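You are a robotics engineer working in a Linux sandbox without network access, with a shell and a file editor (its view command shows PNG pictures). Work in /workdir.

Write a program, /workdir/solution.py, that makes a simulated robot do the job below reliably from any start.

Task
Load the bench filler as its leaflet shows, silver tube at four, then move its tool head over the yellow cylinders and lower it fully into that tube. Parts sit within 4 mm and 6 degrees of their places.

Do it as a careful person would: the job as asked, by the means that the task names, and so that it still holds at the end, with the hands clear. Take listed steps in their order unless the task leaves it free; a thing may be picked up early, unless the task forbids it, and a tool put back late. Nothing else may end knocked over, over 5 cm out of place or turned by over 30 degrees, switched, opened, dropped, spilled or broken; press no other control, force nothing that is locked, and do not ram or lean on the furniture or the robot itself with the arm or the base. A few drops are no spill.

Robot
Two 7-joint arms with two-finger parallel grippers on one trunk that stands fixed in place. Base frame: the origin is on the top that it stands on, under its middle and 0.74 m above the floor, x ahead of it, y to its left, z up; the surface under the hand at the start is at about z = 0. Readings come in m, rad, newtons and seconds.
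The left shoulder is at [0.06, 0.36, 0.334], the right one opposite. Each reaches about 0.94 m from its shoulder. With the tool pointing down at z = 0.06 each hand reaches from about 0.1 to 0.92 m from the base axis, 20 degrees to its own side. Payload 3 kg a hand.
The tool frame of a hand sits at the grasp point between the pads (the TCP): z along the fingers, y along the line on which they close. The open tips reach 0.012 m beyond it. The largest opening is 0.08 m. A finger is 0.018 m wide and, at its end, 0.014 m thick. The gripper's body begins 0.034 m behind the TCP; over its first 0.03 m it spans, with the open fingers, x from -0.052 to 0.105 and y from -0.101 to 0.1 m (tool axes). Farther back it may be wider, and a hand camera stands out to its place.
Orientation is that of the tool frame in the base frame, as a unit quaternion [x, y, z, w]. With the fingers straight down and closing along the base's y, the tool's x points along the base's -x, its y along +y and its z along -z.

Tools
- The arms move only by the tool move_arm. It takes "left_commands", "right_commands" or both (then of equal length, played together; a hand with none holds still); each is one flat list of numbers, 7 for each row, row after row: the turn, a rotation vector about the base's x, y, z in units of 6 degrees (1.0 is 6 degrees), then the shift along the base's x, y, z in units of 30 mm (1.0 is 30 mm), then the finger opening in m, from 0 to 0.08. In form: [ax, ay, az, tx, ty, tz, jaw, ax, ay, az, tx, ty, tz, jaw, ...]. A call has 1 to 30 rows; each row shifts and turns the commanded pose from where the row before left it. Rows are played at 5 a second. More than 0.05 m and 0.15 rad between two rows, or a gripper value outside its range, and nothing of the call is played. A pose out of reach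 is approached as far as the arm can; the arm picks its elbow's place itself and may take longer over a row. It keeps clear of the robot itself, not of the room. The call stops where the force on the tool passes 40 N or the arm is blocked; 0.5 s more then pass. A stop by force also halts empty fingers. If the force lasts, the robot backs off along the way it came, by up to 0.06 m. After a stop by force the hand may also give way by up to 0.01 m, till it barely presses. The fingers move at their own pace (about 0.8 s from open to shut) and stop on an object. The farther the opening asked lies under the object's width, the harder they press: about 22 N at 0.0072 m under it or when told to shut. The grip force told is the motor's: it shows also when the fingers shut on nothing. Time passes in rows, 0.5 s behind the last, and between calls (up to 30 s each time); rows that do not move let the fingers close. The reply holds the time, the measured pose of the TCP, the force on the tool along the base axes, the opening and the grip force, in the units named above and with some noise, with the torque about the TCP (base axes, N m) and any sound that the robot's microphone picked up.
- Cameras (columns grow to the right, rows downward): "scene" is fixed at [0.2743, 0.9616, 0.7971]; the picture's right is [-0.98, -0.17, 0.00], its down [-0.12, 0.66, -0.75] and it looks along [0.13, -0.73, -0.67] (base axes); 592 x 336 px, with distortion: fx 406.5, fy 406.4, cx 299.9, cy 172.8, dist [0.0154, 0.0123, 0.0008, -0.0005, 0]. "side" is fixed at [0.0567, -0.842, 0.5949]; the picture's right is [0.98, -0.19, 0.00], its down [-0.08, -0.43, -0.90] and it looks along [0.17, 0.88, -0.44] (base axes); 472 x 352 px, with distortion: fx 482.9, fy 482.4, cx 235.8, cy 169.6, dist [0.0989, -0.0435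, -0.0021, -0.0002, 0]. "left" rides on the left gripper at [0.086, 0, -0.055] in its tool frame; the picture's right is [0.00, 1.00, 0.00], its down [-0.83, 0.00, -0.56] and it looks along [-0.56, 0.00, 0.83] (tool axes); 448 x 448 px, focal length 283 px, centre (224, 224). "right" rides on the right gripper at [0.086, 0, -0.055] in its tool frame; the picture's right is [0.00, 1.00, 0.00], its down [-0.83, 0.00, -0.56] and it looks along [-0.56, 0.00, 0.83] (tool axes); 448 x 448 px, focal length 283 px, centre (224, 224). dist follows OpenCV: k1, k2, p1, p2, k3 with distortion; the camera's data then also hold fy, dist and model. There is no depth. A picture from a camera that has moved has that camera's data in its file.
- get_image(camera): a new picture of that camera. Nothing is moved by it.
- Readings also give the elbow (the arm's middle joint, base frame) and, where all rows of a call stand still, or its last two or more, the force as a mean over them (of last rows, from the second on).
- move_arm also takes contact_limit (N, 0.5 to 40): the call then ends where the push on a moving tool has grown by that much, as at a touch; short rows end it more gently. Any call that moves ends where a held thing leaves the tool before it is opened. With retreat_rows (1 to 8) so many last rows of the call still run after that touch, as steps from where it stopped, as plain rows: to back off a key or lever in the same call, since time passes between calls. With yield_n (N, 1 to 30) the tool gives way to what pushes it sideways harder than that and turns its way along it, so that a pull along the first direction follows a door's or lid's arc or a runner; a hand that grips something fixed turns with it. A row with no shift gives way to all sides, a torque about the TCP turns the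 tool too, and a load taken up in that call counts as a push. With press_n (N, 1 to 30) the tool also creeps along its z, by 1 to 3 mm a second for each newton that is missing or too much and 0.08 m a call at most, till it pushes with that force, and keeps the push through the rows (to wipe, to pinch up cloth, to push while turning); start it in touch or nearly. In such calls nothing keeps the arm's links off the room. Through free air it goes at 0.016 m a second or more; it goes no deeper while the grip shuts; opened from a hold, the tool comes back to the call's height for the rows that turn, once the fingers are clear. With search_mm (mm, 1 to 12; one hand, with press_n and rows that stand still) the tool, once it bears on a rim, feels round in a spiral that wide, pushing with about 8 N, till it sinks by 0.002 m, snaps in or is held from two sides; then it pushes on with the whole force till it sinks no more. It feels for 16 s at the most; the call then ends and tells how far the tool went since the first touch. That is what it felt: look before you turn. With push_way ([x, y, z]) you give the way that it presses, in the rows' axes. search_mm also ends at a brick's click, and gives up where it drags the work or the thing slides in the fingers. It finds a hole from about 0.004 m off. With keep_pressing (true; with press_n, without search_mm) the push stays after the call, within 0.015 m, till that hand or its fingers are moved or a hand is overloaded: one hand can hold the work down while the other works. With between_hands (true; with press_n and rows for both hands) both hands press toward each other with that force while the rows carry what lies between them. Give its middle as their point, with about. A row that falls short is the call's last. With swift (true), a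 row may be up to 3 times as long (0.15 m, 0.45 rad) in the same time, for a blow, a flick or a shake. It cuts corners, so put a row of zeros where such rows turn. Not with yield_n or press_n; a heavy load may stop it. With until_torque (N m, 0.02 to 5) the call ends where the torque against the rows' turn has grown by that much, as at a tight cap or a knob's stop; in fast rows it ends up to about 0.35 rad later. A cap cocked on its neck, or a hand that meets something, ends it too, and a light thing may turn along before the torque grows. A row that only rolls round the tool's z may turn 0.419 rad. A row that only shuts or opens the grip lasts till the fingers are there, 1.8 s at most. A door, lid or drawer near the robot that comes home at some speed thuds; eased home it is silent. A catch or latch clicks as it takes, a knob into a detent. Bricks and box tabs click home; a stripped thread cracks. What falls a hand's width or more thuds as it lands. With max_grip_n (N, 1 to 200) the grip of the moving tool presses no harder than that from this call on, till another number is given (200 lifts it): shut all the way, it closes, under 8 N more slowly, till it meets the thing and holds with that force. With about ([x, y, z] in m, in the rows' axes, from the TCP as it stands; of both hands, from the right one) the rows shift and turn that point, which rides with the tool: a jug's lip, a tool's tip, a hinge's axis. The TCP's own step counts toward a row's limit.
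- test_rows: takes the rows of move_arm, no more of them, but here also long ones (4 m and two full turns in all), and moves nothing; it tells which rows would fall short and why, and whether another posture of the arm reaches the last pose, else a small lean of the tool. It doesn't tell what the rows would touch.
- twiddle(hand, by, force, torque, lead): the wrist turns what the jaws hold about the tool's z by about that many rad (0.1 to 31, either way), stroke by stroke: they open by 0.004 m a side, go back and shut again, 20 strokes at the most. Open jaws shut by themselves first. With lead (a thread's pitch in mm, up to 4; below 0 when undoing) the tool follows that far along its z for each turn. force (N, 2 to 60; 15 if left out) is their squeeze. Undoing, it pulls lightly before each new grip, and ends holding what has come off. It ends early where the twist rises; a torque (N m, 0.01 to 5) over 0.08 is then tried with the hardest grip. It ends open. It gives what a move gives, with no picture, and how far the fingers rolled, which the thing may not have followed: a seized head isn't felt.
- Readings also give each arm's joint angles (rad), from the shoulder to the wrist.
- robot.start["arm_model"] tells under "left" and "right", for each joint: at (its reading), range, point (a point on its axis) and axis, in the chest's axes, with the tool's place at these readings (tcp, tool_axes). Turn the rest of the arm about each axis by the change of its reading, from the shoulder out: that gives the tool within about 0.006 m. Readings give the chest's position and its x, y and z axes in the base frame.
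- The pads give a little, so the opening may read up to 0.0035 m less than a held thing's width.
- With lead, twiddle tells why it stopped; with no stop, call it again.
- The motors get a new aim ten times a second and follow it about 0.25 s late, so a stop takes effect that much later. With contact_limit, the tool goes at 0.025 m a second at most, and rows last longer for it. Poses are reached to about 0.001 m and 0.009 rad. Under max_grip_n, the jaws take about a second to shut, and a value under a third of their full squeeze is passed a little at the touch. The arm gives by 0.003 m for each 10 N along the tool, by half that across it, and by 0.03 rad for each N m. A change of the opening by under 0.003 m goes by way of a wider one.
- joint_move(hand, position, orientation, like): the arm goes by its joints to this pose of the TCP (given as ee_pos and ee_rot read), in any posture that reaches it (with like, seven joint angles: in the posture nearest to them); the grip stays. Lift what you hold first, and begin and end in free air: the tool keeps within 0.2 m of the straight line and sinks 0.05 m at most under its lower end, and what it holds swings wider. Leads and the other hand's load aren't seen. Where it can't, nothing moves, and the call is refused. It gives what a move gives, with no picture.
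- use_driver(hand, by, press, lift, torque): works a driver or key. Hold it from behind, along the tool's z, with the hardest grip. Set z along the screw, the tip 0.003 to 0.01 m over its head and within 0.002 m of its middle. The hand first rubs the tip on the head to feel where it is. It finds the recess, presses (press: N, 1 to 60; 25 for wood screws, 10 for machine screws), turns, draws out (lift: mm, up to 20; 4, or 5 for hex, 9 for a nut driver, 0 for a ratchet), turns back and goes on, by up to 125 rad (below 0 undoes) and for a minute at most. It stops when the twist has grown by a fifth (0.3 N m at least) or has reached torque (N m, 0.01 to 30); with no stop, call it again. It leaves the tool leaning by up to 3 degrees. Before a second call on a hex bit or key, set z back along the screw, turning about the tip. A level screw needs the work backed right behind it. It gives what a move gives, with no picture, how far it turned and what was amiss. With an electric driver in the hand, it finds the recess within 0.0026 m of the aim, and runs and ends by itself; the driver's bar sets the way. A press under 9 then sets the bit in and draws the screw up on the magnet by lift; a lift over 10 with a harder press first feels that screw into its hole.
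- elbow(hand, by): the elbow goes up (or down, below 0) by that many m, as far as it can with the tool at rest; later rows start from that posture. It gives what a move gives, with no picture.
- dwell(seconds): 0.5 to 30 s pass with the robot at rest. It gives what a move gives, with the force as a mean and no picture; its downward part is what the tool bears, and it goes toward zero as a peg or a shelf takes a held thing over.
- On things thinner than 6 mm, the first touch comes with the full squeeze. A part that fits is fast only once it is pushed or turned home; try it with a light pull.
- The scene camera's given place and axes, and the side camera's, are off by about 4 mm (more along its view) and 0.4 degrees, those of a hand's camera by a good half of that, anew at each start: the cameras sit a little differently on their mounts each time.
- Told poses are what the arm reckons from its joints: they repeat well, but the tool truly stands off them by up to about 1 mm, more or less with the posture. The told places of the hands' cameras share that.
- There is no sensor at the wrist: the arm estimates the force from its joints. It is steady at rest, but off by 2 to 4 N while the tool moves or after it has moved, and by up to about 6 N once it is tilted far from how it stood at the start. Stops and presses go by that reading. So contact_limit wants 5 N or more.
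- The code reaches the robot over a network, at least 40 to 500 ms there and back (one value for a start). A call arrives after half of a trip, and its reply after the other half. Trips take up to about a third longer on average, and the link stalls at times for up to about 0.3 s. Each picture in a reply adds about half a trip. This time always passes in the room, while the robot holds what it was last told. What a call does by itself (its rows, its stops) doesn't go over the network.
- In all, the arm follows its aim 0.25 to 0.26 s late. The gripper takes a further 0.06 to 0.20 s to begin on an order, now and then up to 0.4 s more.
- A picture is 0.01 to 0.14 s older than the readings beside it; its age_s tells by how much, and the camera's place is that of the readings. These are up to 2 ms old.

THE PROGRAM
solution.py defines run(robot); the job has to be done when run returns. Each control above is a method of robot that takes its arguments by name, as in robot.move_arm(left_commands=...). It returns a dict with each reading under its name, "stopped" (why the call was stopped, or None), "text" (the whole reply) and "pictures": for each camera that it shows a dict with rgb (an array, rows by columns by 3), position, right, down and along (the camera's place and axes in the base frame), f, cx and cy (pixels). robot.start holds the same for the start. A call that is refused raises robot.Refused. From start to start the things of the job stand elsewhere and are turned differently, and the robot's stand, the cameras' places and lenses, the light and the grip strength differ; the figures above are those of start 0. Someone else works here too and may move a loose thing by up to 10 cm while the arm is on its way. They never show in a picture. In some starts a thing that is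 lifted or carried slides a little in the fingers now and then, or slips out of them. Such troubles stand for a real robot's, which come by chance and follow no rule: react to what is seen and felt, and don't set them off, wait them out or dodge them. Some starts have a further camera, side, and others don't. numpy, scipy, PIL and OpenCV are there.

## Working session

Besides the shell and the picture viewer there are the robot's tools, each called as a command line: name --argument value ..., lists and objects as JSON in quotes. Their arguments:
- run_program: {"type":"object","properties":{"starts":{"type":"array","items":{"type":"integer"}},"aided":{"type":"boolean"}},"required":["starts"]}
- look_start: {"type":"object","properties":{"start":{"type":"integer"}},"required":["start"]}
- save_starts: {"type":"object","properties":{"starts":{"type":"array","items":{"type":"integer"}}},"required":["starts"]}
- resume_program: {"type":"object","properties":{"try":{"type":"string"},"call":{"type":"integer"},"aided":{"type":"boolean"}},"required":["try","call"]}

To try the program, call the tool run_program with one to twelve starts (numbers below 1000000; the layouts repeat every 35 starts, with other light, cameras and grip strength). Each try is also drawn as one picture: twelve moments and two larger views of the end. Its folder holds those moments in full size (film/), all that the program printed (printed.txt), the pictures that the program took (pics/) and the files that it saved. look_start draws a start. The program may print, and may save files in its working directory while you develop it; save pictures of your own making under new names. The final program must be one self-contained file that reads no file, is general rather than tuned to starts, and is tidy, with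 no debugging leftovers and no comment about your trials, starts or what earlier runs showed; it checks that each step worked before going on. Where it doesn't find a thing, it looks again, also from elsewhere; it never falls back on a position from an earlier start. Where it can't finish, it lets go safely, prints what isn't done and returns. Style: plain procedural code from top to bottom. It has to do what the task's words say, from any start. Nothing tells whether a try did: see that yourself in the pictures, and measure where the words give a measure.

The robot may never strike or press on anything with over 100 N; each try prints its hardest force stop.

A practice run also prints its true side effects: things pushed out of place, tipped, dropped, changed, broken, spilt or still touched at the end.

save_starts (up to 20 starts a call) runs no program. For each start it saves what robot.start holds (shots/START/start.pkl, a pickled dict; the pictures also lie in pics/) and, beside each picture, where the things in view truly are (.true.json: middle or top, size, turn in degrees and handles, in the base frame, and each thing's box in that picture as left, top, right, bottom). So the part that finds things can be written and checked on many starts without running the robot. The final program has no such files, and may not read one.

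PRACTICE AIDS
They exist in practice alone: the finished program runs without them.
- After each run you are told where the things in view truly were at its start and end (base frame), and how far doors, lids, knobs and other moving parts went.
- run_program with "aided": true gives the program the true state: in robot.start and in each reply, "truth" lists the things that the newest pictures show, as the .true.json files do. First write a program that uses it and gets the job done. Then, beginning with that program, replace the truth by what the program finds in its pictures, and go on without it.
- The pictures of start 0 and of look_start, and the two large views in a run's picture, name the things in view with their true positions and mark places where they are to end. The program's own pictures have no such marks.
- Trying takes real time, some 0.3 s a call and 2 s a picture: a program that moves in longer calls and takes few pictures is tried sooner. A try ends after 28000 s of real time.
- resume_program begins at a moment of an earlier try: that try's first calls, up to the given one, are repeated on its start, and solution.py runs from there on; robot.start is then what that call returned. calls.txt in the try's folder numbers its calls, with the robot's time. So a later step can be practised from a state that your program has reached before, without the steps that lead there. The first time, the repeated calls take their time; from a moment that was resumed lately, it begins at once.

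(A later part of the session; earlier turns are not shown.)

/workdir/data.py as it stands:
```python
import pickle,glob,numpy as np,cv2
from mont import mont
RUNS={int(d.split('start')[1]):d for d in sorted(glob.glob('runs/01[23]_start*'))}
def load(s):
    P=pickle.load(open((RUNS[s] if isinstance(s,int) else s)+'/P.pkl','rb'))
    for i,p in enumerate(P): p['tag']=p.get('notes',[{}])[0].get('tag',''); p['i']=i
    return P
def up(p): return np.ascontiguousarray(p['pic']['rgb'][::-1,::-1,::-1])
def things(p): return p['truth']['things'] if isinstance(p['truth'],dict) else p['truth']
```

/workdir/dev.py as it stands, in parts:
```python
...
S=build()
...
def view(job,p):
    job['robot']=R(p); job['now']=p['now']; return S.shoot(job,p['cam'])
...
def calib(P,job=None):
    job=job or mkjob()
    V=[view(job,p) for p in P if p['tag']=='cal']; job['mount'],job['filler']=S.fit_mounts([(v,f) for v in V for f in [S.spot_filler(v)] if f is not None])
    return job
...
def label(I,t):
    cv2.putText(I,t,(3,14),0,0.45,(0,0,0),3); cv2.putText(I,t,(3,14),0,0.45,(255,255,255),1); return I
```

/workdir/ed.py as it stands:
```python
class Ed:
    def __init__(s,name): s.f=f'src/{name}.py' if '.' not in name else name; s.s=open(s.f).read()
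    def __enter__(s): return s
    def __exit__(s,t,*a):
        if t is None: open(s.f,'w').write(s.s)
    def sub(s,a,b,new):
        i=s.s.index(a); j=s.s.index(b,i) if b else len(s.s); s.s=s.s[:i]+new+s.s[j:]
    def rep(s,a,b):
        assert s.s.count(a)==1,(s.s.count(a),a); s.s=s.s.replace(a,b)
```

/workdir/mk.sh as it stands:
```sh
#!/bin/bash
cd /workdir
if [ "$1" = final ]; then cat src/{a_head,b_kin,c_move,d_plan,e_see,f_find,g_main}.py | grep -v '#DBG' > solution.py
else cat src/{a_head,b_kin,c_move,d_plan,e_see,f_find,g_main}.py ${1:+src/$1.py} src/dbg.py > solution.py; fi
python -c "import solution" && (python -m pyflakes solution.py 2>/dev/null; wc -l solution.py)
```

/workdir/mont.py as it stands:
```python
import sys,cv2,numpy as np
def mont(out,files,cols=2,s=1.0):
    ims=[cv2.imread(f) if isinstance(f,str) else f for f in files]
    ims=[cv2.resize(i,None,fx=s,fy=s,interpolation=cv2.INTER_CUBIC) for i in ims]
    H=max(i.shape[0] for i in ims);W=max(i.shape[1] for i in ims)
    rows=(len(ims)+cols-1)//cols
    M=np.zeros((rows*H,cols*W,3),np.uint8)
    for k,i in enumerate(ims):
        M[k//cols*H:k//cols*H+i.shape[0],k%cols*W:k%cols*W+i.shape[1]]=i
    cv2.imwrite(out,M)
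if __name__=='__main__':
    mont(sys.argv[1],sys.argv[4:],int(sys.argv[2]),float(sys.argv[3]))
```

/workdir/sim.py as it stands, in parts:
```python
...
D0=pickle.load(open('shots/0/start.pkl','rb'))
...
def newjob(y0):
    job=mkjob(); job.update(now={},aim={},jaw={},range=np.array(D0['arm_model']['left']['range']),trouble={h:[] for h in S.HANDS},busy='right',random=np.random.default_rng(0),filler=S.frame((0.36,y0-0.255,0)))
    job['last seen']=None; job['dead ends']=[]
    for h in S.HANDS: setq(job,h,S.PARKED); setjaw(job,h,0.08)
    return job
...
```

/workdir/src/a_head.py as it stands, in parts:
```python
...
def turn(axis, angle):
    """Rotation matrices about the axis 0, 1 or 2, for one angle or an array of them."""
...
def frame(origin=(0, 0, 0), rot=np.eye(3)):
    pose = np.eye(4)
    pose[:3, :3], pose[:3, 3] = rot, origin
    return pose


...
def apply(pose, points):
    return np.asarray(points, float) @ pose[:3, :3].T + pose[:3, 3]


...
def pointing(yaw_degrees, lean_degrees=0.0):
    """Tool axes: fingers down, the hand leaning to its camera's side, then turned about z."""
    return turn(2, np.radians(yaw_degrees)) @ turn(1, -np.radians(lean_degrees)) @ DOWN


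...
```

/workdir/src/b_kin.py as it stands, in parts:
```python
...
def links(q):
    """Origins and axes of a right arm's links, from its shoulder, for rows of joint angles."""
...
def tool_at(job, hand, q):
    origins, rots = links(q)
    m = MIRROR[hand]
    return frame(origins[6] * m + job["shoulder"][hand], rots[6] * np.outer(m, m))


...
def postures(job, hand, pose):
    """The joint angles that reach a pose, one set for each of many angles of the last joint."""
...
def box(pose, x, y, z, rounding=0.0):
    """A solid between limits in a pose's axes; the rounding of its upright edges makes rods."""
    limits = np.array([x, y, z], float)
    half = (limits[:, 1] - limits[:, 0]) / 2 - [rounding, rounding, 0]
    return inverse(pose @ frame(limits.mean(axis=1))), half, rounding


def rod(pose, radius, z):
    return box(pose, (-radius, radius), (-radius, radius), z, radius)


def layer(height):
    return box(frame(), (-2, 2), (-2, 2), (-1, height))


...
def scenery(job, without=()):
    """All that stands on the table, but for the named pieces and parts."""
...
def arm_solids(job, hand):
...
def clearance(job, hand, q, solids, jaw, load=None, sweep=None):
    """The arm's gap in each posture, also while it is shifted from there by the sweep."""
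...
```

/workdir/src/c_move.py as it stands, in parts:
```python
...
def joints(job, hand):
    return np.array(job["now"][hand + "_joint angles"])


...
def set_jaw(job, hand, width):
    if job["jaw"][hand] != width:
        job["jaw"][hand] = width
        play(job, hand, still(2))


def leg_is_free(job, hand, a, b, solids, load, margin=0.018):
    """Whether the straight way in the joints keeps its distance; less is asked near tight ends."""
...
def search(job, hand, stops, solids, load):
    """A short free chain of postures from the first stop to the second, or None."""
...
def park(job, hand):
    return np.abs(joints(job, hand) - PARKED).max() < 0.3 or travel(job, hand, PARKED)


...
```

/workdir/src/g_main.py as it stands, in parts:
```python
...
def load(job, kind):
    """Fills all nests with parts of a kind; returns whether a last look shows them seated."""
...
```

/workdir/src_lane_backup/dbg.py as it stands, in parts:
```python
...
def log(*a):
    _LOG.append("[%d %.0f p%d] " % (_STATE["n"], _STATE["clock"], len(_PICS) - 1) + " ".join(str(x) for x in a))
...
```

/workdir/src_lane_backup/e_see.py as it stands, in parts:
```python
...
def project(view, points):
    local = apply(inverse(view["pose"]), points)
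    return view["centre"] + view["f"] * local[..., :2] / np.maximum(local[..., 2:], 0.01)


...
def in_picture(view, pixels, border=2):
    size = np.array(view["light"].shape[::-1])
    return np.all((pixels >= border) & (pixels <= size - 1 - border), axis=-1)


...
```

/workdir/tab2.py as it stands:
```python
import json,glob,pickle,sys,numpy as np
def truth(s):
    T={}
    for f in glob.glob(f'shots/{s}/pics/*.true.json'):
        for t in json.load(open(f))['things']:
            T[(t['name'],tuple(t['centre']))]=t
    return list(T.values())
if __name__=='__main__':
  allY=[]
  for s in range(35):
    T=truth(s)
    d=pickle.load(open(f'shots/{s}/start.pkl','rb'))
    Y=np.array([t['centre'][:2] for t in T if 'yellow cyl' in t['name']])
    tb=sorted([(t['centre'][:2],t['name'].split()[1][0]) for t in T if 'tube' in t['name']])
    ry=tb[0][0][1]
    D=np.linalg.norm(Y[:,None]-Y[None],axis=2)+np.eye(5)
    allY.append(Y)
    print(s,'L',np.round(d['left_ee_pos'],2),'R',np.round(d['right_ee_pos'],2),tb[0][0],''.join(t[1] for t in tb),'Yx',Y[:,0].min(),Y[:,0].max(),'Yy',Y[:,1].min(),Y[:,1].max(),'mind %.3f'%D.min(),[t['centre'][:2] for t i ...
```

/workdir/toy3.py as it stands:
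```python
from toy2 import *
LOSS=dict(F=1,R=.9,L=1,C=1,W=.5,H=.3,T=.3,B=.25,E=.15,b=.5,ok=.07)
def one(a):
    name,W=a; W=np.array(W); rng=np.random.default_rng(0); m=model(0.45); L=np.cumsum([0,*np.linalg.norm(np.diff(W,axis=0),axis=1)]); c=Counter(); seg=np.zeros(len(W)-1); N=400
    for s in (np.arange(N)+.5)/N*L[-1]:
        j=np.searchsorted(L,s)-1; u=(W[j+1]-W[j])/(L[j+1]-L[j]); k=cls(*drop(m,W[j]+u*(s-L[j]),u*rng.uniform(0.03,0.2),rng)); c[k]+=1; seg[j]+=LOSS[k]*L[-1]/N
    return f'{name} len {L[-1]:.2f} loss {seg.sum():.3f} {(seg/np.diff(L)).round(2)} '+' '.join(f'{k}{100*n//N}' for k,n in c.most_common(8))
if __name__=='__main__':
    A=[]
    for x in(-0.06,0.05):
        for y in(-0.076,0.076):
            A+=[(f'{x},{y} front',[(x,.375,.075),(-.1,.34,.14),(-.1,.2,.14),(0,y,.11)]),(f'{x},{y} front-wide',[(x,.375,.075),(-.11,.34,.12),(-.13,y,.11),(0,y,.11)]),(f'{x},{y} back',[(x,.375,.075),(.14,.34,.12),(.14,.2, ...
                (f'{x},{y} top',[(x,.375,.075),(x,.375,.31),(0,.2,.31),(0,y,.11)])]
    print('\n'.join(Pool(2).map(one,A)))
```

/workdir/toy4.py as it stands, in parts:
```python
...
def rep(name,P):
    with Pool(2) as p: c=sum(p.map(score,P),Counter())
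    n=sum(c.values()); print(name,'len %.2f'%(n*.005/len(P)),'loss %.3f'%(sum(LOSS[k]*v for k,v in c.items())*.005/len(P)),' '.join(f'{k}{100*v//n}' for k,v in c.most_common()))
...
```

```bash
cd /workdir && cat > t34.py <<'E'
from dev import *
d='runs/023_start17'; P=load(d); job=calib(P); ims=[]
L=S.frame((0.585,0.042,0),S.turn(2,np.radians(-3)))
pts=S.apply(L,[(-.0965,.21,0),(.0965,.21,.265),(.0965,.21,0),(-.0965,.21,0),(-.0965,-.21,0),(.0965,-.21,.265),(.0965,.21,.265)])
sc=[]
for p in P:
    if not p['tag'].startswith(('seek','cal')): continue
    v=view(job,p); px=S.project(v,pts[:3]); n=S.in_picture(v,px).sum()
    if n==3: sc.append((p['i'],v['pose'][:3,3].round(2)))
print(sc)
for i in [s[0] for s in sc][:3]:
    v=view(job,P[i]); I=np.ascontiguousarray(P[i]['pic']['rgb'][...,::-1]).copy()
    cv2.polylines(I,[S.project(v,pts).round().astype(np.int32)],False,(0,0,255),1); ims.append(label(np.ascontiguousarray(I[::-1,::-1]),f'p{i}'))
cv2.imwrite('v/b.png',np.hstack(ims))
E
python t34.py
```

```text
[]Traceback (most recent call last):
  File "/workdir/t34.py", line 14, in <module>
    cv2.imwrite('v/b.png',np.hstack(ims))
                          ~~~~~~~~~^^^^^
    return _nx.concatenate(arrs, 1, dtype=dtype, casting=casting)
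           ~~~~~~~~~~~~~~~^^^^^^^^^^^^^^^^^^^^^^^^^^^^^^^^^^^^^^^
ValueError: need at least one array to concatenate
```

View /workdir/v/b.png

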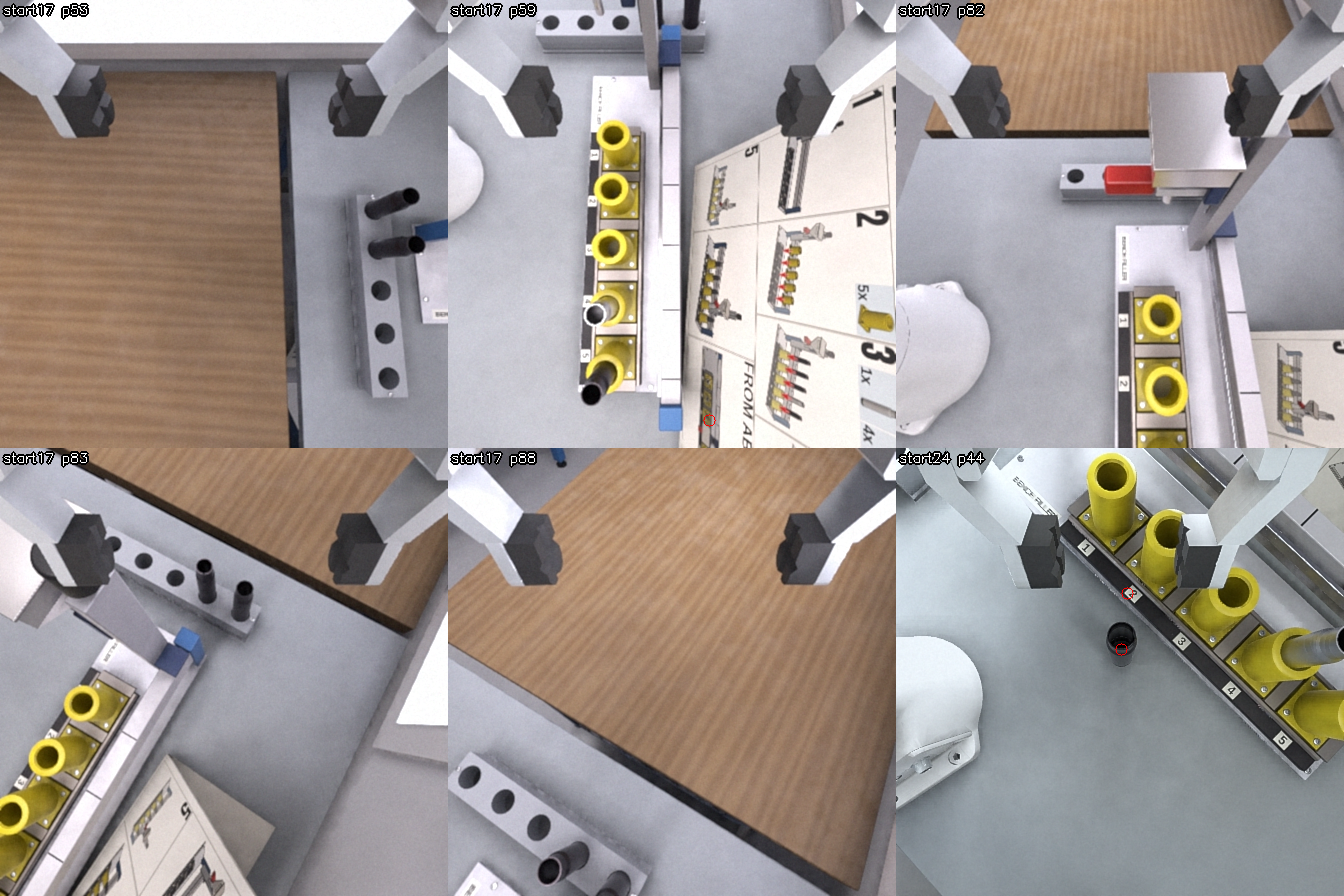

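```bash
cd /workdir && python - <<'E'
from dev import *
import pickle
D=pickle.load(open('shots/17/start.pkl','rb'))
L=S.frame((0.585,0.042,0),S.turn(2,np.radians(-3)))
pts=S.apply(L,[(-.0965,.21,0),(.0965,.21,.265),(.0965,.21,0),(-.0965,.21,0),(-.0965,-.21,0),(.0965,-.21,.265),(.0965,.21,.265)])
ims=[]
for c,p in D['pictures'].items():
    if c in('left','right'): continue
    R=np.column_stack([p['right'],p['down'],p['along']]); l=(pts-p['position'])@R; px=l[:,:2]/l[:,2:]*p['f']+[p['cx'],p['cy']]
    I=np.ascontiguousarray(np.array(p['rgb'])[...,::-1]).copy(); cv2.polylines(I,[px.round().astype(np.int32)],False,(0,0,255),1); ims.append(I)
P=load('runs/023_start17'); job=calib(P)
for i in (83,):
    v=view(job,P[i]); I=np.ascontiguousarray(P[i]['pic']['rgb'][...,::-1]).copy()
    q=np.vstack([np.linspace(a,b,30) for a,b in zip(pts,pts[1:])])
    for u in S.project(v,q).round().astype(int): cv2.circle(I,tuple(u.tolist()),1,(0,0,255),-1)
    ims.append(np.ascontiguousarray(I[::-1,::-1]))
mont('v/b.png',ims,3)
E
```

```text
(no output)
```

View /workdir/v/b.png

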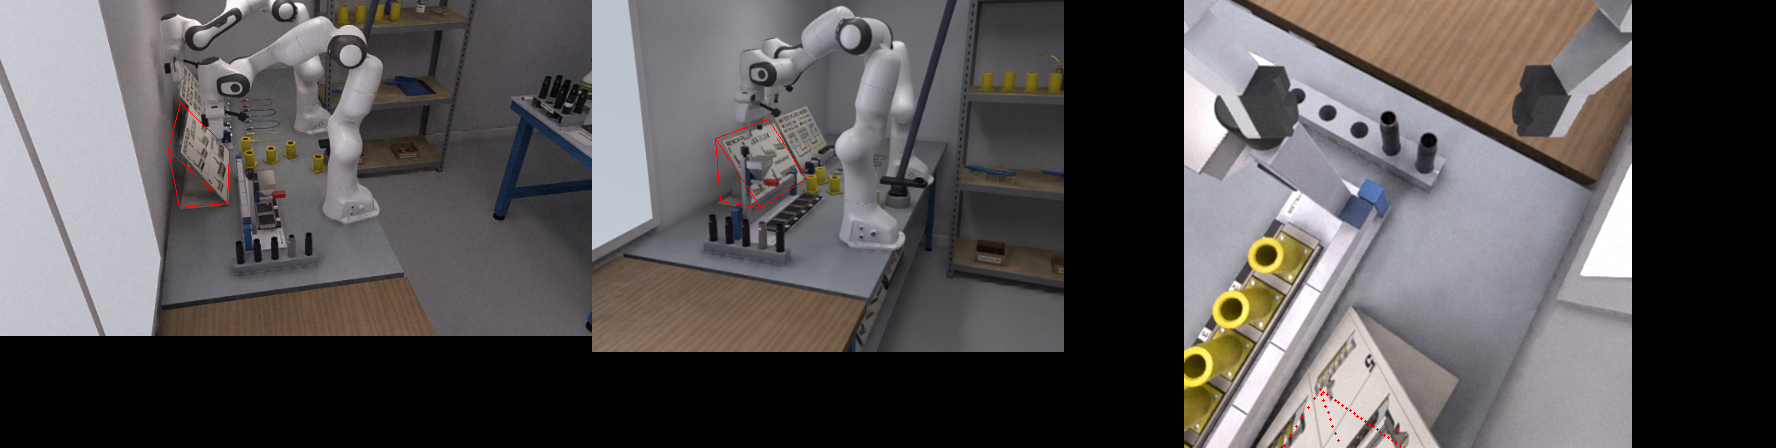

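```bash
cd /workdir && cat > t35.py <<'E'
from data import *
import sys
for d in sorted(glob.glob('runs/01[2378]_*')+glob.glob('runs/02[2-9]*')):
    try: P=load(d)
    except: continue
    seen={}
    for p in P:
        for t in things(p) if p['truth'] else []:
            n=t['name']
            if 'tube' in n or 'yellow cyl' in n or 'filler t' in n or 'carri' in n or 'plug' in n: continue
            c=np.array(t['centre']); L=seen.setdefault(n,[])
            if not any(np.abs(c-s[1]).max()<0.004 for s in L): L.append((p['i'],c,t['yaw'],p['n']))
    o={n:[(i,k,c[:2].tolist(),y) for i,c,y,k in L] for n,L in seen.items() if len(L)>1}
    if o: print(d[5:],o)
print(seen.keys())
E
python t35.py | cut -c1-300
```

```text
Traceback (most recent call last):
  File "/workdir/t35.py", line 12, in <module>
    if not any(np.abs(c-s[1]).max()<0.004 for s in L): L.append((p['i'],c,t['yaw'],p['n']))
                                                                          ~^^^^^^^
KeyError: 'yaw'
```

```bash
cd /workdir && sed -i "s/t\['yaw'\]/t.get('yaw')/" t35.py && python t35.py | cut -c1-300
```

```text
017_start0 {'filler leaflet': [(1, 9, [0.582, -0.056], -89.0), (24, 124, [0.606, -0.076], -90.0)]}
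017_start5 {'filler leaflet': [(1, 9, [0.59, 0.089], -94.0), (32, 177, [0.6, 0.075], -91.0), (79, 440, [0.604, 0.074], -92.0)]}
018_start5 {'filler leaflet': [(1, 9, [0.59, 0.089], -94.0), (30, 167, [0.612, 0.064], -88.0)]}
018_start6 {'filler leaflet': [(1, 9, [0.59, -0.053], -91.0), (21, 109, [0.61, -0.07], -93.0)]}
022_start17 {'filler leaflet': [(1, 10, [0.585, 0.042], -93.0), (12, 74, [0.558, 0.158], -93.0), (33, 224, [0.565, -0.051], -91.0), (36, 240, [0.569, -0.049], -92.0), (56, 328, [0.576, -0.052], -93.0), (57, 334, [0.599, -0.066], -90.0)]}
022_start22 {'filler leaflet': [(1, 9, [0.592, 0.054], -90.0), (34, 217, [0.595, 0.039], -91.0)]}
023_start17 {'filler leaflet': [(1, 10, [0.585, 0.042], -93.0), (12, 69, [0.56, 0.166], -94.0), (89, 435, [0.592, 0.021], -101.0)]}
dict_keys(['filler leaflet', 'yellow air hose', 'blue air hose'])
```

```bash
cd /workdir && cat > t36.py <<'E'
from data import *
import re
for d in ('017_start0','018_start5','018_start6','023_start17'):
    P=load('runs/'+d); last=None
    for p in P:
        t=[t for t in things(p) if 'leaflet' in t['name']]
        if t:
            c=np.array(t[0]['centre'])
            if last and np.abs(c-last[0]).max()>0.004:
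                print('==',d,last[1],p['n'],last[0],c)
                for l in open(f'runs/{d}/log.txt'):
                    m=re.match(r'\[(\d+) ',l)
                    if m and last[1]<=int(m[1])<=p['n'] and re.search('jm|CARRY|put plan|TEXT',l): print('  ',l.strip()[:190])
                break
            last=(c,p['n'])
E
python t36.py
```

```text
== 017_start0 109 124 [ 0.582 -0.056  0.133] [ 0.606 -0.076  0.133]
   [109 188 p22] CARRY holder 1 left cost 2.52 [ 0.1663 -0.1843  0.058 ] [-0.02 -0.17 -0.98] to [0.3599 0.0688 0.0159] [ 1.03  0.37  0.31  2.32 -0.17  0.31 -0.19]
   [110 194 p22]  jm right [ 0.636  -0.2893  0.3321] qerr 0.041
   [111 197 p22]  jm right [ 0.3964 -0.6431  0.5425] qerr 0.028
   [113 202 p22]  jm left [0.593  0.1901 0.3195] qerr 0.124
   [114 205 p22]  jm left [ 0.1662 -0.1842  0.1079] qerr 0.004
   [121 217 p23] put plan cost 1.46 [ 1.21  0.04 -0.43  2.69 -0.39  0.4   1.66]
   [122 221 p23]  jm left [0.3595 0.0693 0.124 ] qerr 0.097
== 018_start5 152 167 [0.59  0.089 0.133] [0.612 0.064 0.133]
   [152 198 p28] CARRY holder 0 left cost 1.47 [ 0.3035 -0.2376  0.058 ] [ 0. -0. -1.] to [0.3599 0.0432 0.0152] [ 1.11  0.59  0.08  1.84 -0.07  0.71 -1.06]
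   [153 201 p28]  jm right [ 0.6334 -0.3429  0.3387] qerr 0.079
   [154 204 p28]  jm right [ 0.3963 -0.643   0.5427] qerr 0.032
   [156 208 p28]  jm left [0.6349 0.2197 0.35  ] qerr 0.023
   [157 211 p28]  jm left [ 0.3034 -0.2375  0.108 ] qerr 0.033
   [164 220 p29] put plan cost 0.81 [ 0.76  0.09  0.05  2.61 -0.01  0.45 -1.8 ]
   [165 222 p29]  jm left [0.3596 0.0434 0.1233] qerr 0.044
== 018_start6 93 109 [ 0.59  -0.053  0.133] [ 0.61  -0.07   0.133]
   [93 117 p19] CARRY holder 5 left cost 1.88 [ 0.1476 -0.1462  0.058 ] [ 0.19 -0.28 -0.94] to [0.3598 0.0958 0.0161] [ 1.68  0.29 -0.34  2.5  -0.66  0.06 -2.1 ]
   [94 120 p19]  jm right [ 0.6429 -0.2872  0.3419] qerr 0.040
   [95 123 p19]  jm right [ 0.3964 -0.6432  0.5426] qerr 0.028
   [97 127 p19]  jm left [0.3556 0.3733 0.3712] qerr 0.010
   [98 129 p19]  jm left [0.4091 0.0798 0.2695] qerr 0.028
   [99 131 p19]  jm left [ 0.1476 -0.1462  0.108 ] qerr 0.057
   [106 139 p20] put plan cost 0.76 [ 1.51  0.   -0.76  2.72 -0.84  0.45 -1.1 ]
   [107 142 p20]  jm left [0.3594 0.096  0.1241] qerr 0.092
== 023_start17 60 69 [0.585 0.042 0.133] [0.56  0.166 0.133]
   [60 86 p11] CARRY holder 2 right cost 1.76 [ 0.3882 -0.03    0.058 ] [ 0.33  0.1  -0.94] to [0.3606 0.3204 0.016 ] [ 1.7   0.29 -0.81  2.68  0.12 -0.03 -2.6 ]
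   [61 92 p11]  jm left [0.35   0.2953 0.2549] qerr 0.013
   [62 94 p11]  jm left [0.6084 0.3891 0.5251] qerr 0.011
   [63 98 p11]  jm left [0.3961 0.6432 0.5425] qerr 0.026
   [65 102 p11]  jm right [ 0.5855 -0.3019  0.2723] qerr 0.171
   [66 105 p11]  jm right [ 0.3882 -0.03    0.108 ] qerr 0.104
```

```bash
cd /workdir && cat toy.py toy4.py; sed -n 1,25p toy2.py; cat t_route.py
```

```text
# toy drop model, in the filler frame
import mujoco,numpy as np
def bx(x,y,z,extra=''): return f'<geom type="box" pos="{np.mean(x)} {np.mean(y)} {np.mean(z)}" size="{(x[1]-x[0])/2} {(y[1]-y[0])/2} {(z[1]-z[0])/2}" {extra}/>'
def cyl(x,y,r,z): return f'<geom type="cylinder" pos="{x} {y} {np.mean(z)}" size="{r} {(z[1]-z[0])/2}"/>'
def ring(x,y,r0,r1,z,n=10): return ''.join(f'<geom type="box" pos="{x+(r0+r1)/2*np.cos(a)} {y+(r0+r1)/2*np.sin(a)} {np.mean(z)}" euler="0 0 {a}" size="{(r1-r0)/2} {r1*np.tan(np.pi/n)*.9} {(z[1]-z[0])/2}"/>' for a in np.arange(n)*2*np.pi/n)
def model(y0,seated=(),racked=(),roll=1e-4,damp=1,finger=False):
    fg='<body name="m" mocap="true"/><body name="f" gravcomp="1"><freejoint/><geom type="box" mass="1" pos="0 0 -0.01" size="0.009 0.014 0.022"/></body>'*finger; eq='<equality><weld body1="m" body2="f"/></equality>'*finger
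    oy=y0-0.255; g=bx((-0.5,0.355),(-1.3,0.53),(-0.04,0))+bx((0.355,0.5),(-2,2),(-1,1))+bx((-3,3),(-3,3),(-0.8,-0.74))
    g+=bx((-0.058,0.096),(-0.197,0.305),(0,.006))+bx((-0.053,0.036),(-0.197,0.197),(0,.016))+bx((-0.034,0.036),(-0.197,0.197),(0,.022))+bx((0.066,0.092),(-0.19,0.3),(0.058,0.102))
    g+=bx((0.064,0.096),(-0.197,-0.17),(0,0.111))+bx((0.064,0.096),(0.272,0.302),(0,0.111))+bx((0.042,0.067),(0.243,0.267),(0.05,0.3))+bx((-0.029,0.029),(0.214,0.296),(0.24,0.288))+bx((-0.063,0.045),(0.244,0.266),(0.195,0.22))
    for k in range(5):
        y=(2-k)*0.076; g+=ring(0,y,0.014,0.0225,(0.02,0.086))+cyl(0,y,0.02,(0,0.028))
        if k+1 in seated: g+=cyl(0,y,0.013,(0.028,0.143))
        x=-0.005+(k-2)*0.058; g+=bx((x+0.0155,x+0.029),(0.349,0.401),(0,0.036))+bx((x-0.029,x-0.0155),(0.349,0.401),(0,0.036))
        if k in racked: g+=cyl(x,0.375,0.013,(0.005,0.12))
    g+=bx((-0.15,0.14),(0.349,0.3595),(0,0.036))+bx((-0.15,0.14),(0.3905,0.401),(0,0.036))+bx((-0.15,0.14),(0.349,0.401),(0,0.005))
    g+=f'<geom type="box" pos="{0.135+0.165*np.sin(.63)+.004} -0.1 {0.165*np.cos(.63)}" euler="0 0.63 0" size="0.004 0.215 0.165"/>'
    g+=bx((0.085,0.2),(-1.1,-0.43),(0,0.05))+bx((-0.22,0.09),(-1.1,-0.5),(0,0.006))+cyl(-0.36,-oy,0.05,(0,0.1))
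    for s in(-1,1): g+=cyl(-0.3,s*0.36-oy,0.075,(0,0.3))+bx((-0.45,-0.3),(s*0.36-oy-0.09,s*0.36-oy+0.09),(0,0.05))
    return mujoco.MjModel.from_xml_string(f'''<mujoco><compiler angle="radian"/><option timestep="0.002" cone="elliptic"/><default><geom condim="6" friction="0.6 0.002 {roll}" solref="0.008 {damp}"/></default>
    <worldbody>{g}<body><freejoint/><inertial pos="0 0 -0.003" mass="0.02" diaginertia="2.4e-5 2.4e-5 3e-6"/><geom type="cylinder" size="0.013 0.0575"/></body>{fg}</worldbody>{eq}</mujoco>''')
def drop(m,p,v,rng,w=0.6):
    d=mujoco.MjData(m); d.qpos[:3]=np.add(p,(0,0,0.0575)); t=rng.normal(0,0.01,2); d.qpos[3:]=(1,*t/2,0); d.qvel[:3]=v; d.qvel[3:5]=rng.normal(0,w,2)
    for k in range(40):
        mujoco.mj_step(m,d,150)
        if np.abs(d.qvel[:3]).max()<0.002 and np.abs(d.qvel[3:]).max()<0.1 or d.qpos[2]<-0.1: break
    R=np.zeros(9); mujoco.mju_quat2Mat(R,d.qpos[3:]); return d.qpos[:3].copy(),R.reshape(3,3)
if __name__=='__main__':
    import time; rng=np.random.default_rng(0)
    for roll in(2e-5,1e-4):
      for damp in(0.3,0.6,1):
        m=model(0.45,roll=roll,damp=damp); out=[]; t=time.time()
        for h in(0.03,0.05,0.12):
            R=[drop(m,(-0.15,-0.25,h),(0,0.08,0),rng) for _ in range(30)]; D=np.array([np.hypot(p[0]+.15,p[1]+.25) for p,r in R if r[2,2]<0.9] or [0])
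            out.append(f'h{h} stand {np.mean([r[2,2]>0.9 for p,r in R]):.2f} d {np.percentile(D,[25,50,85]).round(2)}')
        print(roll,damp,out,round(time.time()-t,1))
from sim import *
from toy3 import LOSS,cls,drop,model,Counter,Pool
import os
def paths(s):
    job,y0=layout(s); out=[]
    for n,p in zip(S.NEST_Y,S.parts_of(job,'holder')): p['pose']=S.seat(job['filler'],'holder',n); p['state']='seated'
    for i,p in enumerate(S.parts_of(job,'tube')): p['silver']=i==s%5; p['slot']=i
    while S.loose(job,'tube'):
        plan=S.next_move(job,'tube'); T=[t for t in S.parts_of(job,'tube') if t is not plan['part']]
        st=[S.seated_at(job,t) for t in T],[t['slot'] for t in T if not S.seated_at(job,t)]; move(job,plan); out.append((y0,*st,S.apply(S.inverse(job['filler']),job['path'])))
    return out
def score(a):
    y0,se,ra,W=a; W=W[np.r_[True,S.length(np.diff(W,axis=0))>1e-6]]; rng=np.random.default_rng(0); m=model(y0,se,ra); L=np.cumsum([0,*S.length(np.diff(W,axis=0))]); c=Counter()
    for s in np.arange(.0025,L[-1],.005):
        j=np.searchsorted(L,s)-1; u=S.unit(W[j+1]-W[j]); c[cls(*drop(m,W[j]+u*(s-L[j]),u*rng.uniform(0.03,0.2),rng),y0)]+=1
    return c
def wide(a):
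    W=a[3]; k=np.argmax(W[:,1]<0.19)
    return a if W[k,0]>0 or W[-1,1]>0.1 else (*a[:3],np.vstack([W[:k+1],[-.11,W[-1,1]+.02,.125],W[-1]]))
def rep(name,P):
    with Pool(2) as p: c=sum(p.map(score,P),Counter())
    n=sum(c.values()); print(name,'len %.2f'%(n*.005/len(P)),'loss %.3f'%(sum(LOSS[k]*v for k,v in c.items())*.005/len(P)),' '.join(f'{k}{100*v//n}' for k,v in c.most_common()))
if __name__=='__main__':
    with Pool(2) as p: P=sum(p.map(paths,[0,1,3,7,9,8]),[])
    pickle.dump(P,open('v/paths.pkl','wb')); rep('bypass',P)
    if len(sys.argv)>1:
        S.plan_bypass=lambda *a:[]
        with Pool(2) as p: P=sum(p.map(paths,[0,1,3,7,9,8]),[])
        rep('generic',P)
from toy import *
from multiprocessing import Pool
from collections import Counter
def cls(p,r,y0=0.45):
    x,y,z=p; ax=r[:,2]
    if z<0: return 'F'
    if abs(ax[2])>0.95: return 'ok'
    if 0.02<x<0.1 and -0.2<y<0.3 and z<0.05: return 'C'
    if z>0.035: return 'T'
    if 0.1<=x<0.165 and -0.3<y<0.27: return 'R'
    if x>=0.165 and y<0.15: return 'L'
    if -0.06<x<0.1 and 0.17<y<0.35: return 'H'
    if -0.11<x<0.03 and -0.22<y<0.3: return 'E'
    if np.hypot(x+0.3,y-(0.615-y0))<0.2: return 'B'
    if np.hypot(x+0.3,y-(-0.105-y0))<0.15 or y<-0.45: return 'b'
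    if x>0.3: return 'W'
    return 'ok'
def one(a):
    p,v=a; rng=np.random.default_rng(0); m=model(0.45)
    c=Counter(cls(*drop(m,np.add(p,[*rng.normal(0,.008,2),0]),np.multiply(v,rng.uniform(0.2,1.2)),rng)) for _ in range(100))
    return f'{p} {v[:2]} '+' '.join(f'{k}{n}' for k,n in c.most_common())
if __name__=='__main__':
    Y=(0,-.15,0); X=(.15,0,0); N=(-.15,0,0)
    A=[((0.03,0.375,.047),X),((0.03,0.375,.13),X),((0.03,0.42,.047),X),((0.14,0.375,.047),X),((0.15,0.3,.05),Y),((0.15,0.3,.12),Y),((0.22,0.3,.05),Y),((0.15,0.2,.12),Y),((0.08,0.15,.12),Y),((0.04,0.05,.12),Y),((0,0.04,.1),Y),
       ((-0.05,0.375,.047),N),((-0.15,0.36,.047),Y),((-0.1,0.3,.05),Y),((-0.1,0.3,.15),Y),((-0.1,0.2,.05),Y),((-0.1,0.2,.15),Y),((-0.1,0.1,.12),Y),((-0.14,0.0,.1),Y),((-0.07,-0.05,.1),X),((0,0.3,.33),Y),((0,0.15,.25),Y)]
from sim import *
from multiprocessing import Pool
def plot(job,paths,title):
    I=np.full((420,330,3),255,np.uint8); F=S.inverse(job['filler'])
    px=lambda p:(int(150+ p[0]*560),int(290-p[1]*560))
    for n,(T,h,r) in list(S.filler_solids(job).items())+[(0,s) for s in S.room_solids(job)]:
        c=S.apply(F@S.inverse(T),S.block(S.both(h[0]+r),S.both(h[1]+r),S.both(h[2]))); cv2.polylines(I,[cv2.convexHull(np.array([px(p) for p in c]))],True,(170,170,170),1)
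    for P in paths:
        P=S.apply(F,P)
        for a,b in zip(P,P[1:]):
            k=int(np.clip((a[2]-.05)/.11,0,1)*255); cv2.line(I,px(a),px(b),(255-k,0,k),1,cv2.LINE_AA)
    return label(I,title)
def one(s):
    job,y0=layout(s); out=[f'{s} y0={y0}']; t=time.time(); paths=[]
    for n,p in zip(S.NEST_Y,S.parts_of(job,'holder')): p['pose']=S.seat(job['filler'],'holder',n); p['state']='seated'
    for i,p in enumerate(S.parts_of(job,'tube')): p['silver']=i==s%5
    while S.loose(job,'tube'):
        plan=S.next_move(job,'tube')
        if not plan: out.append('NOPLAN'); break
        out.append(move(job,plan)); paths.append(job['path'])
    return ' | '.join(out)+f' {time.time()-t:.0f}s',plot(job,paths,out[0])
if __name__=='__main__':
    R_=Pool(2).map(one,[int(a) for a in sys.argv[1:]])
    for r in R_: print(r[0])
    mont('v/a.png',[r[1] for r in R_],3,1)
```

```bash
cd /workdir && python - <<'E'
from ed import Ed
with Ed('b_kin') as e:
    e.rep('''box(base @ frame((0.135, 0, 0), turn(1, 0.63)), (0, 0.2), (-1.1, 0.115),
                        (0, 0.33)),''','''box(base @ frame((0.115, 0, 0), turn(1, 0.47)), (0, 0.3), (-1.1, 0.135),
                        (0, 0.38)),''')
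E
grep LOSS= toy3.py; time OMP_NUM_THREADS=1 python toy4.py; OMP_NUM_THREADS=1 python t_route.py 1 3 0 6 17 2
```

```text
LOSS=dict(F=1,R=.9,L=1,C=1,W=.5,H=.3,T=.3,B=.25,E=.15,b=.5,ok=.07)
bypass len 0.55 loss 0.152 ok35 B23 E10 T8 H7 F5 R4 C2 W1 b1 L0
1 y0=0.45 | l1.9(45,-20) 5s n5 z21 L73 | l1.4(135,-30) 4s n4 z21 L63 | l1.4(120,-30) 4s n4 z21 L57 | l1.2(120,-20) 5s n4 z24 L54 | l1.8(-150,20) 5s n3 z20 L39 32s
3 y0=0.55 | l1.1(-30,0) 5s n3 z21 L63 | l1.2(45,-20) 7s n5 z18 L68 | l1.0(135,-20) 6s n5 z18 L52 | l0.9(45,-30) 6s n4 z21 L49 | l2.0(0,-30) 6s n3 z13 L34 38s
0 y0=0.4 | l2.4(45,-20) 5s n5 z21 L73 | l1.3(45,-30) 4s n5 z18 L63 | l1.2(-45,0) 2s n3 z24 L55 | l1.4(135,-30) 4s n5 z21 L56 | l1.7(-150,20) 4s n3 z18 L35 28s
6 y0=0.35 | l2.0(45,-10) 4s n4 z24 L76 | l1.2(60,-30) 5s n4 z24 L66 | l2.1(45,-30) 4s n4 z21 L55 | l1.4(120,-30) 6s n3 z21 L47 | l1.5(-150,20) 4s n3 z13 L34 31s
17 y0=0.5 | l1.5(45,-10) 7s n5 z18 L72 | l2.0(135,-20) 6s n5 z18 L66 | l0.9(90,-20) 5s n4 z18 L52 | l1.1(120,-20) 6s n3 z21 L52 | l2.0(0,-30) 5s n3 z13 L34 36s
2 y0=0.45 | l1.9(45,-20) 5s n5 z21 L73 | l1.7(-45,10) 4s n4 z21 L64 | l1.0(90,-20) 5s n4 z21 L54 | l1.2(120,-20) 5s n4 z24 L54 | l1.8(-150,20) 5s n3 z20 L39 32s
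real	2m16.174s
user	4m16.335s
sys	0m0.502s
```

```bash
cd /workdir && python - <<'E'
from sim import *
print(np.array(D0['arm_model']['left']['range']))
import glob
Q=[]
for d in sorted(glob.glob('runs/019*')+glob.glob('runs/02*')):
    for p in load(d):
        for h in S.HANDS: Q.append(p['now'][h+'_joint angles'])
Q=np.array(Q); print(Q.min(0),Q.max(0))
E
grep -c REFUSED runs/0[12]*/log.txt | grep -v ':0'; grep -h REFUSED runs/*/log.txt | cut -d']' -f2 | sort | uniq -c; awk -F'[[ ]' '$2>=255 && $2<=275' runs/023_start24/log.txt | grep ' jm ' | cut -c1-100
```

```text
[[-2.8623  2.8623]
 [-1.7279  1.7279]
 [-2.8623  2.8623]
 [ 0.1047  3.0369]
 [-2.8623  2.8623]
 [-0.576   3.1241]
 [-3.6477  2.0769]]
[-2.431 -1.454 -1.782  1.082 -2.747 -0.555 -3.484] [2.665 1.18  1.491 3.025 2.506 2.318 1.937]
runs/013_start10/log.txt:8
runs/013_start11/log.txt:15
runs/013_start12/log.txt:16
runs/013_start4/log.txt:9
runs/013_start6/log.txt:1
runs/013_start9/log.txt:15
runs/015_start10/log.txt:4
runs/015_start3/log.txt:16
runs/015_start5/log.txt:13
runs/015_start6/log.txt:1
runs/017_start3/log.txt:4
runs/018_start10/log.txt:1
runs/018_start4/log.txt:1
runs/018_start6/log.txt:1
runs/019_start1/log.txt:20
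runs/019_start3/log.txt:14
runs/019_start6/log.txt:63
runs/023_start18/log.txt:2
runs/023_start24/log.txt:128
    341  REFUSED joint_move it found no way there; nothing moved
[257 366 p44]  jm left [0.3228 0.2801 0.2022] qerr 0.047
[258 369 p44]  jm left [0.4858 0.3475 0.2174] qerr 0.286
[259 372 p44]  jm left [0.5011 0.348  0.2026] qerr 0.111
[260 373 p44]  jm left [0.4047 0.3291 0.1378] qerr 0.067
[261 374 p44]  jm left [0.3791 0.331  0.1245] qerr 0.090
[262 375 p44]  jm left [0.3662 0.3331 0.1188] qerr 0.056
[263 378 p44]  jm left [0.3593 0.333  0.1191] qerr 0.085
[264 379 p44]  jm left [0.3573 0.3331 0.1189] qerr 0.014
[265 380 p44]  jm left [0.3555 0.3332 0.1189] qerr 0.029
[266 380 p44]  jm left [0.354  0.3334 0.119 ] qerr 0.004
[267 386 p44]  jm left [0.4019 0.3441 0.1685] qerr 0.008
[268 389 p44]  jm left [0.6225 0.2914 0.291 ] qerr 0.008
[269 391 p44]  jm left [0.4208 0.2219 0.5535] qerr 0.021
[270 394 p44]  jm left [0.545  0.2708 0.4381] qerr 0.034
[271 396 p44]  jm left [0.4997 0.2635 0.2584] qerr 0.021
[272 397 p44]  jm left [0.4203 0.2945 0.1608] qerr 0.010
[273 398 p44]  jm left [0.3657 0.3204 0.1221] qerr 0.010
[274 401 p44]  jm left [0.3559 0.3151 0.1191] qerr 0.009
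[275 407 p44]  jm left [0.5757 0.0519 0.4334] qerr 0.008
```

```bash
cd /workdir && cat > src/exp9.py <<'E'

def probe(job):
    rng = np.random.default_rng(1); hand = "right"; job["filler"] = frame((0.36, 0.295, 0)); out = []
    park(job, "left"); set_jaw(job, hand, 0)
    real = scenery(job) + arm_solids(job, "left") + [layer(0.075)]; sh = job["shoulder"][hand]
    while len(out) < 420:
        a, r = rng.uniform(-0.9, 1.2), rng.uniform(0.1, 0.32)
        pose = frame((sh[0] + r * np.cos(a), sh[1] + r * np.sin(a), rng.uniform(0.1, 0.3)), pointing(rng.uniform(0, 360), rng.uniform(-45, 55)) @ turn(0, rng.normal(0, 0.25)))
        Q = postures(job, hand, pose)
        if not len(Q): continue
        q = Q[rng.integers(min(len(Q), 25))]
        if q[3] < 2.6 or clearance(job, hand, q, real, 0)[0] < -0.0 or clearance(job, hand, q, real[10:], 0)[0] < 0.02: continue
        if not leg_is_free(job, hand, joints(job, hand), q, real, None): continue
        aim = tool_at(job, hand, q); q0 = joints(job, hand)
        try:
            job["now"] = job["robot"].joint_move(hand=hand, position=aim[:3, 3].tolist(), like=q.tolist(), orientation=Rotation.from_matrix(aim[:3, :3]).as_quat().tolist())
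            out.append((q0, q, joints(job, hand)))
        except job["robot"].Refused:
            out.append((q0, q, None))
    pickle.dump(out, open("probe.pkl", "wb"))
    return False
STEPS = (("probe", probe),)
E
./mk.sh exp9
```

```text
2122 solution.py
```

run_program --starts '[3]' --aided true

```text
start 3: the program ran to its end; ended at 1841 s after 428 calls; force stops 0; side effects: none; picture: runs/024_start3/film.png
truly, at the start (base frame, m): small yellow cylinder middle [0.082, 0.204, 0.035], turned -112.0 degrees; short black tube middle [0.239, 0.67, 0.063], turned -90.0 degrees; small yellow cylinder middle [0.166, 0.02, 0.035], turned -126.0 degrees; short black tube middle [0.471, 0.67, 0.063], turned -90.0 degrees; small yellow cylinder middle [0.298, -0.018, 0.035], turned -108.0 degrees; short black tube middle [0.355, 0.67, 0.063], turned -90.0 degrees; small yellow cylinder middle [0.384, -0.098, 0.035], turned 4.0 degrees; short silver tube middle [0.297, 0.67, 0.063], turned -90.0 degrees; small yellow cylinder middle [0.429, 0.0, 0.035], turned -84.0 degrees; short black tube middle [0.413, 0.67, 0.063], turned -90.0 degrees; filler tool head middle [0.361, 0.55, 0.249], slid to 0.0 (shut 0.0, open 0.04); filler carriage middle [0.415, 0.55, 0.182], slid to 0.0 (shut 0.0, open 0.407); filler leaflet middle [0.606, 0.164, 0.133], turned -88.0 degrees; hose chart middle [0.624, -0.44, 0.133], turned -90.0 degrees; yellow hose plug middle [0.375, -0.19, 0.008], turned -90.0 degrees; yellow hose plug middle [0.375, -0.27, 0.008], turned -90.0 degrees
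truly, at the end (base frame, m): small yellow cylinder middle [0.082, 0.204, 0.035], turned -112.0 degrees; short black tube middle [0.239, 0.67, 0.063], turned -90.0 degrees; small yellow cylinder middle [0.166, 0.02, 0.035], turned -126.0 degrees; short black tube middle [0.471, 0.67, 0.063], turned -90.0 degrees; small yellow cylinder middle [0.298, -0.018, 0.035], turned -108.0 degrees; short black tube middle [0.355, 0.67, 0.063], turned -90.0 degrees; small yellow cylinder middle [0.384, -0.098, 0.035], turned 4.0 degrees; short silver tube middle [0.297, 0.67, 0.063], turned -90.0 degrees; small yellow cylinder middle [0.429, 0.0, 0.035], turned -84.0 degrees; short black tube middle [0.413, 0.67, 0.063], turned -90.0 degrees; filler tool head middle [0.361, 0.55, 0.249], slid to 0.0 (shut 0.0, open 0.04); filler carriage middle [0.415, 0.55, 0.182], slid to 0.0 (shut 0.0, open 0.407)
truly, parts that move: filler tool head slides from 0 (shut) to 40 (open) mm: 0 at the start, 0 to 0 on the way, 0 at the end; filler carriage slides from 0 (shut) to 407 (open) mm: 0 at the start, 0 to 0 on the way, 0 at the end
Not done: probe
```

```bash
cd /workdir && cat > t37.py <<'E'
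from sim import *
O=pickle.load(open('runs/024_start3/probe.pkl','rb')); job=newjob(.55)
ok=np.array([o[2] is not None for o in O]); print(ok.mean())
err=np.array([np.abs(o[2]-o[1]).max() for o in O if o[2] is not None]); print('qerr',np.percentile(err,[50,75,90,97,100]))
Q=np.array([o[2] if o[2] is not None else o[1] for o in O]); G=np.array([o[1] for o in O])
zone=[S.rod(S.frame(job['shoulder']['right']),0.108,(-0.29,0.07))]
g=S.clearance(job,'right',Q,zone,0); gg=S.clearance(job,'right',G,zone,0)
for a,b in zip(np.r_[-1,np.arange(-.03,.03,.008)],np.r_[np.arange(-.03,.03,.008),1]):
    m=(gg>=a)&(gg<b); print('%.3f'%a,m.sum(),'refused',(~ok[m]).sum(),'qerr>.3',sum(1 for o,k in zip(O,m) if k and o[2] is not None and np.abs(o[2]-o[1]).max()>.3))
for k in np.flatnonzero(~ok&(g>0.002)):
    o,r=S.links(Q[k]); print(Q[k].round(2),'%.3f'%g[k],'wrist',o[4].round(2),'tcp',o[6].round(2),'from',O[k][0].round(1))
E
python t37.py | cut -c1-200
```

```text
0.95
qerr [0.0322 0.0596 0.0861 0.1165 0.201 ]
-1.000 0 refused 0 qerr>.3 0
-0.030 0 refused 0 qerr>.3 0
-0.022 1 refused 1 qerr>.3 0
-0.014 7 refused 3 qerr>.3 0
-0.006 15 refused 5 qerr>.3 0
0.002 17 refused 5 qerr>.3 0
0.010 22 refused 1 qerr>.3 0
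0.018 21 refused 2 qerr>.3 0
0.026 337 refused 4 qerr>.3 0
[ 0.41 -1.34 -0.62  2.99 -0.64  1.73 -1.78] 0.027 wrist [ 0.14 -0.08  0.16] tcp [ 0.17 -0.08 -0.06] from [ 0.3 -1.3 -1.4  2.8 -0.4  1.7 -2.1]
[ 0.64 -0.75 -0.95  2.89  2.5  -0.56 -0.21] 0.011 wrist [ 0.23 -0.09  0.08] tcp [ 0.22 -0.07 -0.15] from [ 0.6  0.3 -1.6  2.7  0.6  1.1 -0. ]
[-1.06  1.27  1.76  2.89 -1.3   1.38  0.63] 0.005 wrist [0.2  0.17 0.04] tcp [ 0.17  0.24 -0.17] from [-1.3  0.4  2.1  2.8  2.3 -0.3 -1.7]
[-1.21  1.49  1.53  2.93 -1.17  1.44 -3.17] 0.006 wrist [ 0.21  0.12 -0.01] tcp [ 0.12  0.21 -0.2 ] from [-1.3  0.9  1.8  2.7 -0.9  1.9 -2.9]
[-1.16  1.44  1.6   2.86 -1.03  1.58 -0.94] 0.030 wrist [0.23 0.14 0.01] tcp [ 0.13  0.19 -0.19] from [-1.3  0.9  1.8  2.7 -0.9  1.9 -2.9]
[ 1.64 -0.49 -1.18  2.96  2.38 -0.51  0.39] 0.006 wrist [0.21 0.11 0.  ] tcp [ 0.16  0.05 -0.21] from [ 0.2 -0.4  0.3  2.7 -0.   1.3 -0.5]
[-1.74 -1.54  0.9   2.96  1.09  2.2   0.99] 0.021 wrist [ 0.17 -0.08  0.14] tcp [ 0.21 -0.05 -0.08] from [-1.4 -0.9  0.8  2.9  1.1  1.4 -1.3]
[ 1.34 -1.57 -1.65  2.91 -1.22  1.86  0.39] 0.010 wrist [ 0.25 -0.02 -0.02] tcp [ 0.18  0.04 -0.22] from [ 0.5 -0.5 -0.6  2.9  0.3  1.   1. ]
[-1.13  1.3   1.82  2.87 -1.31  1.38 -1.06] 0.009 wrist [0.21 0.15 0.06] tcp [ 0.21  0.24 -0.15] from [-0.9  0.7  1.9  2.6 -0.6  1.9 -3.1]
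[ 1.95 -1.35 -1.14  2.71 -0.57  2.3  -2.32] 0.030 wrist [0.26 0.13 0.13] tcp [ 0.15  0.06 -0.05] from [ 1.  -1.  -1.1  2.9 -0.8  1.4  0.5]
[-1.36  0.39  1.86  2.85 -1.27  1.22 -0.45] 0.019 wrist [0.24 0.14 0.  ] tcp [ 0.3   0.07 -0.2 ] from [-1.7  0.6  2.1  2.8  2.3 -0.3 -2.8]
[ 1.   -1.44 -1.7   2.89 -1.01  1.14  1.66] 0.027 wrist [ 0.23 -0.11 -0.04] tcp [ 0.27  0.05 -0.18] from [-0.7  0.2  1.6  2.7 -0.5  1.1 -0.4]
```

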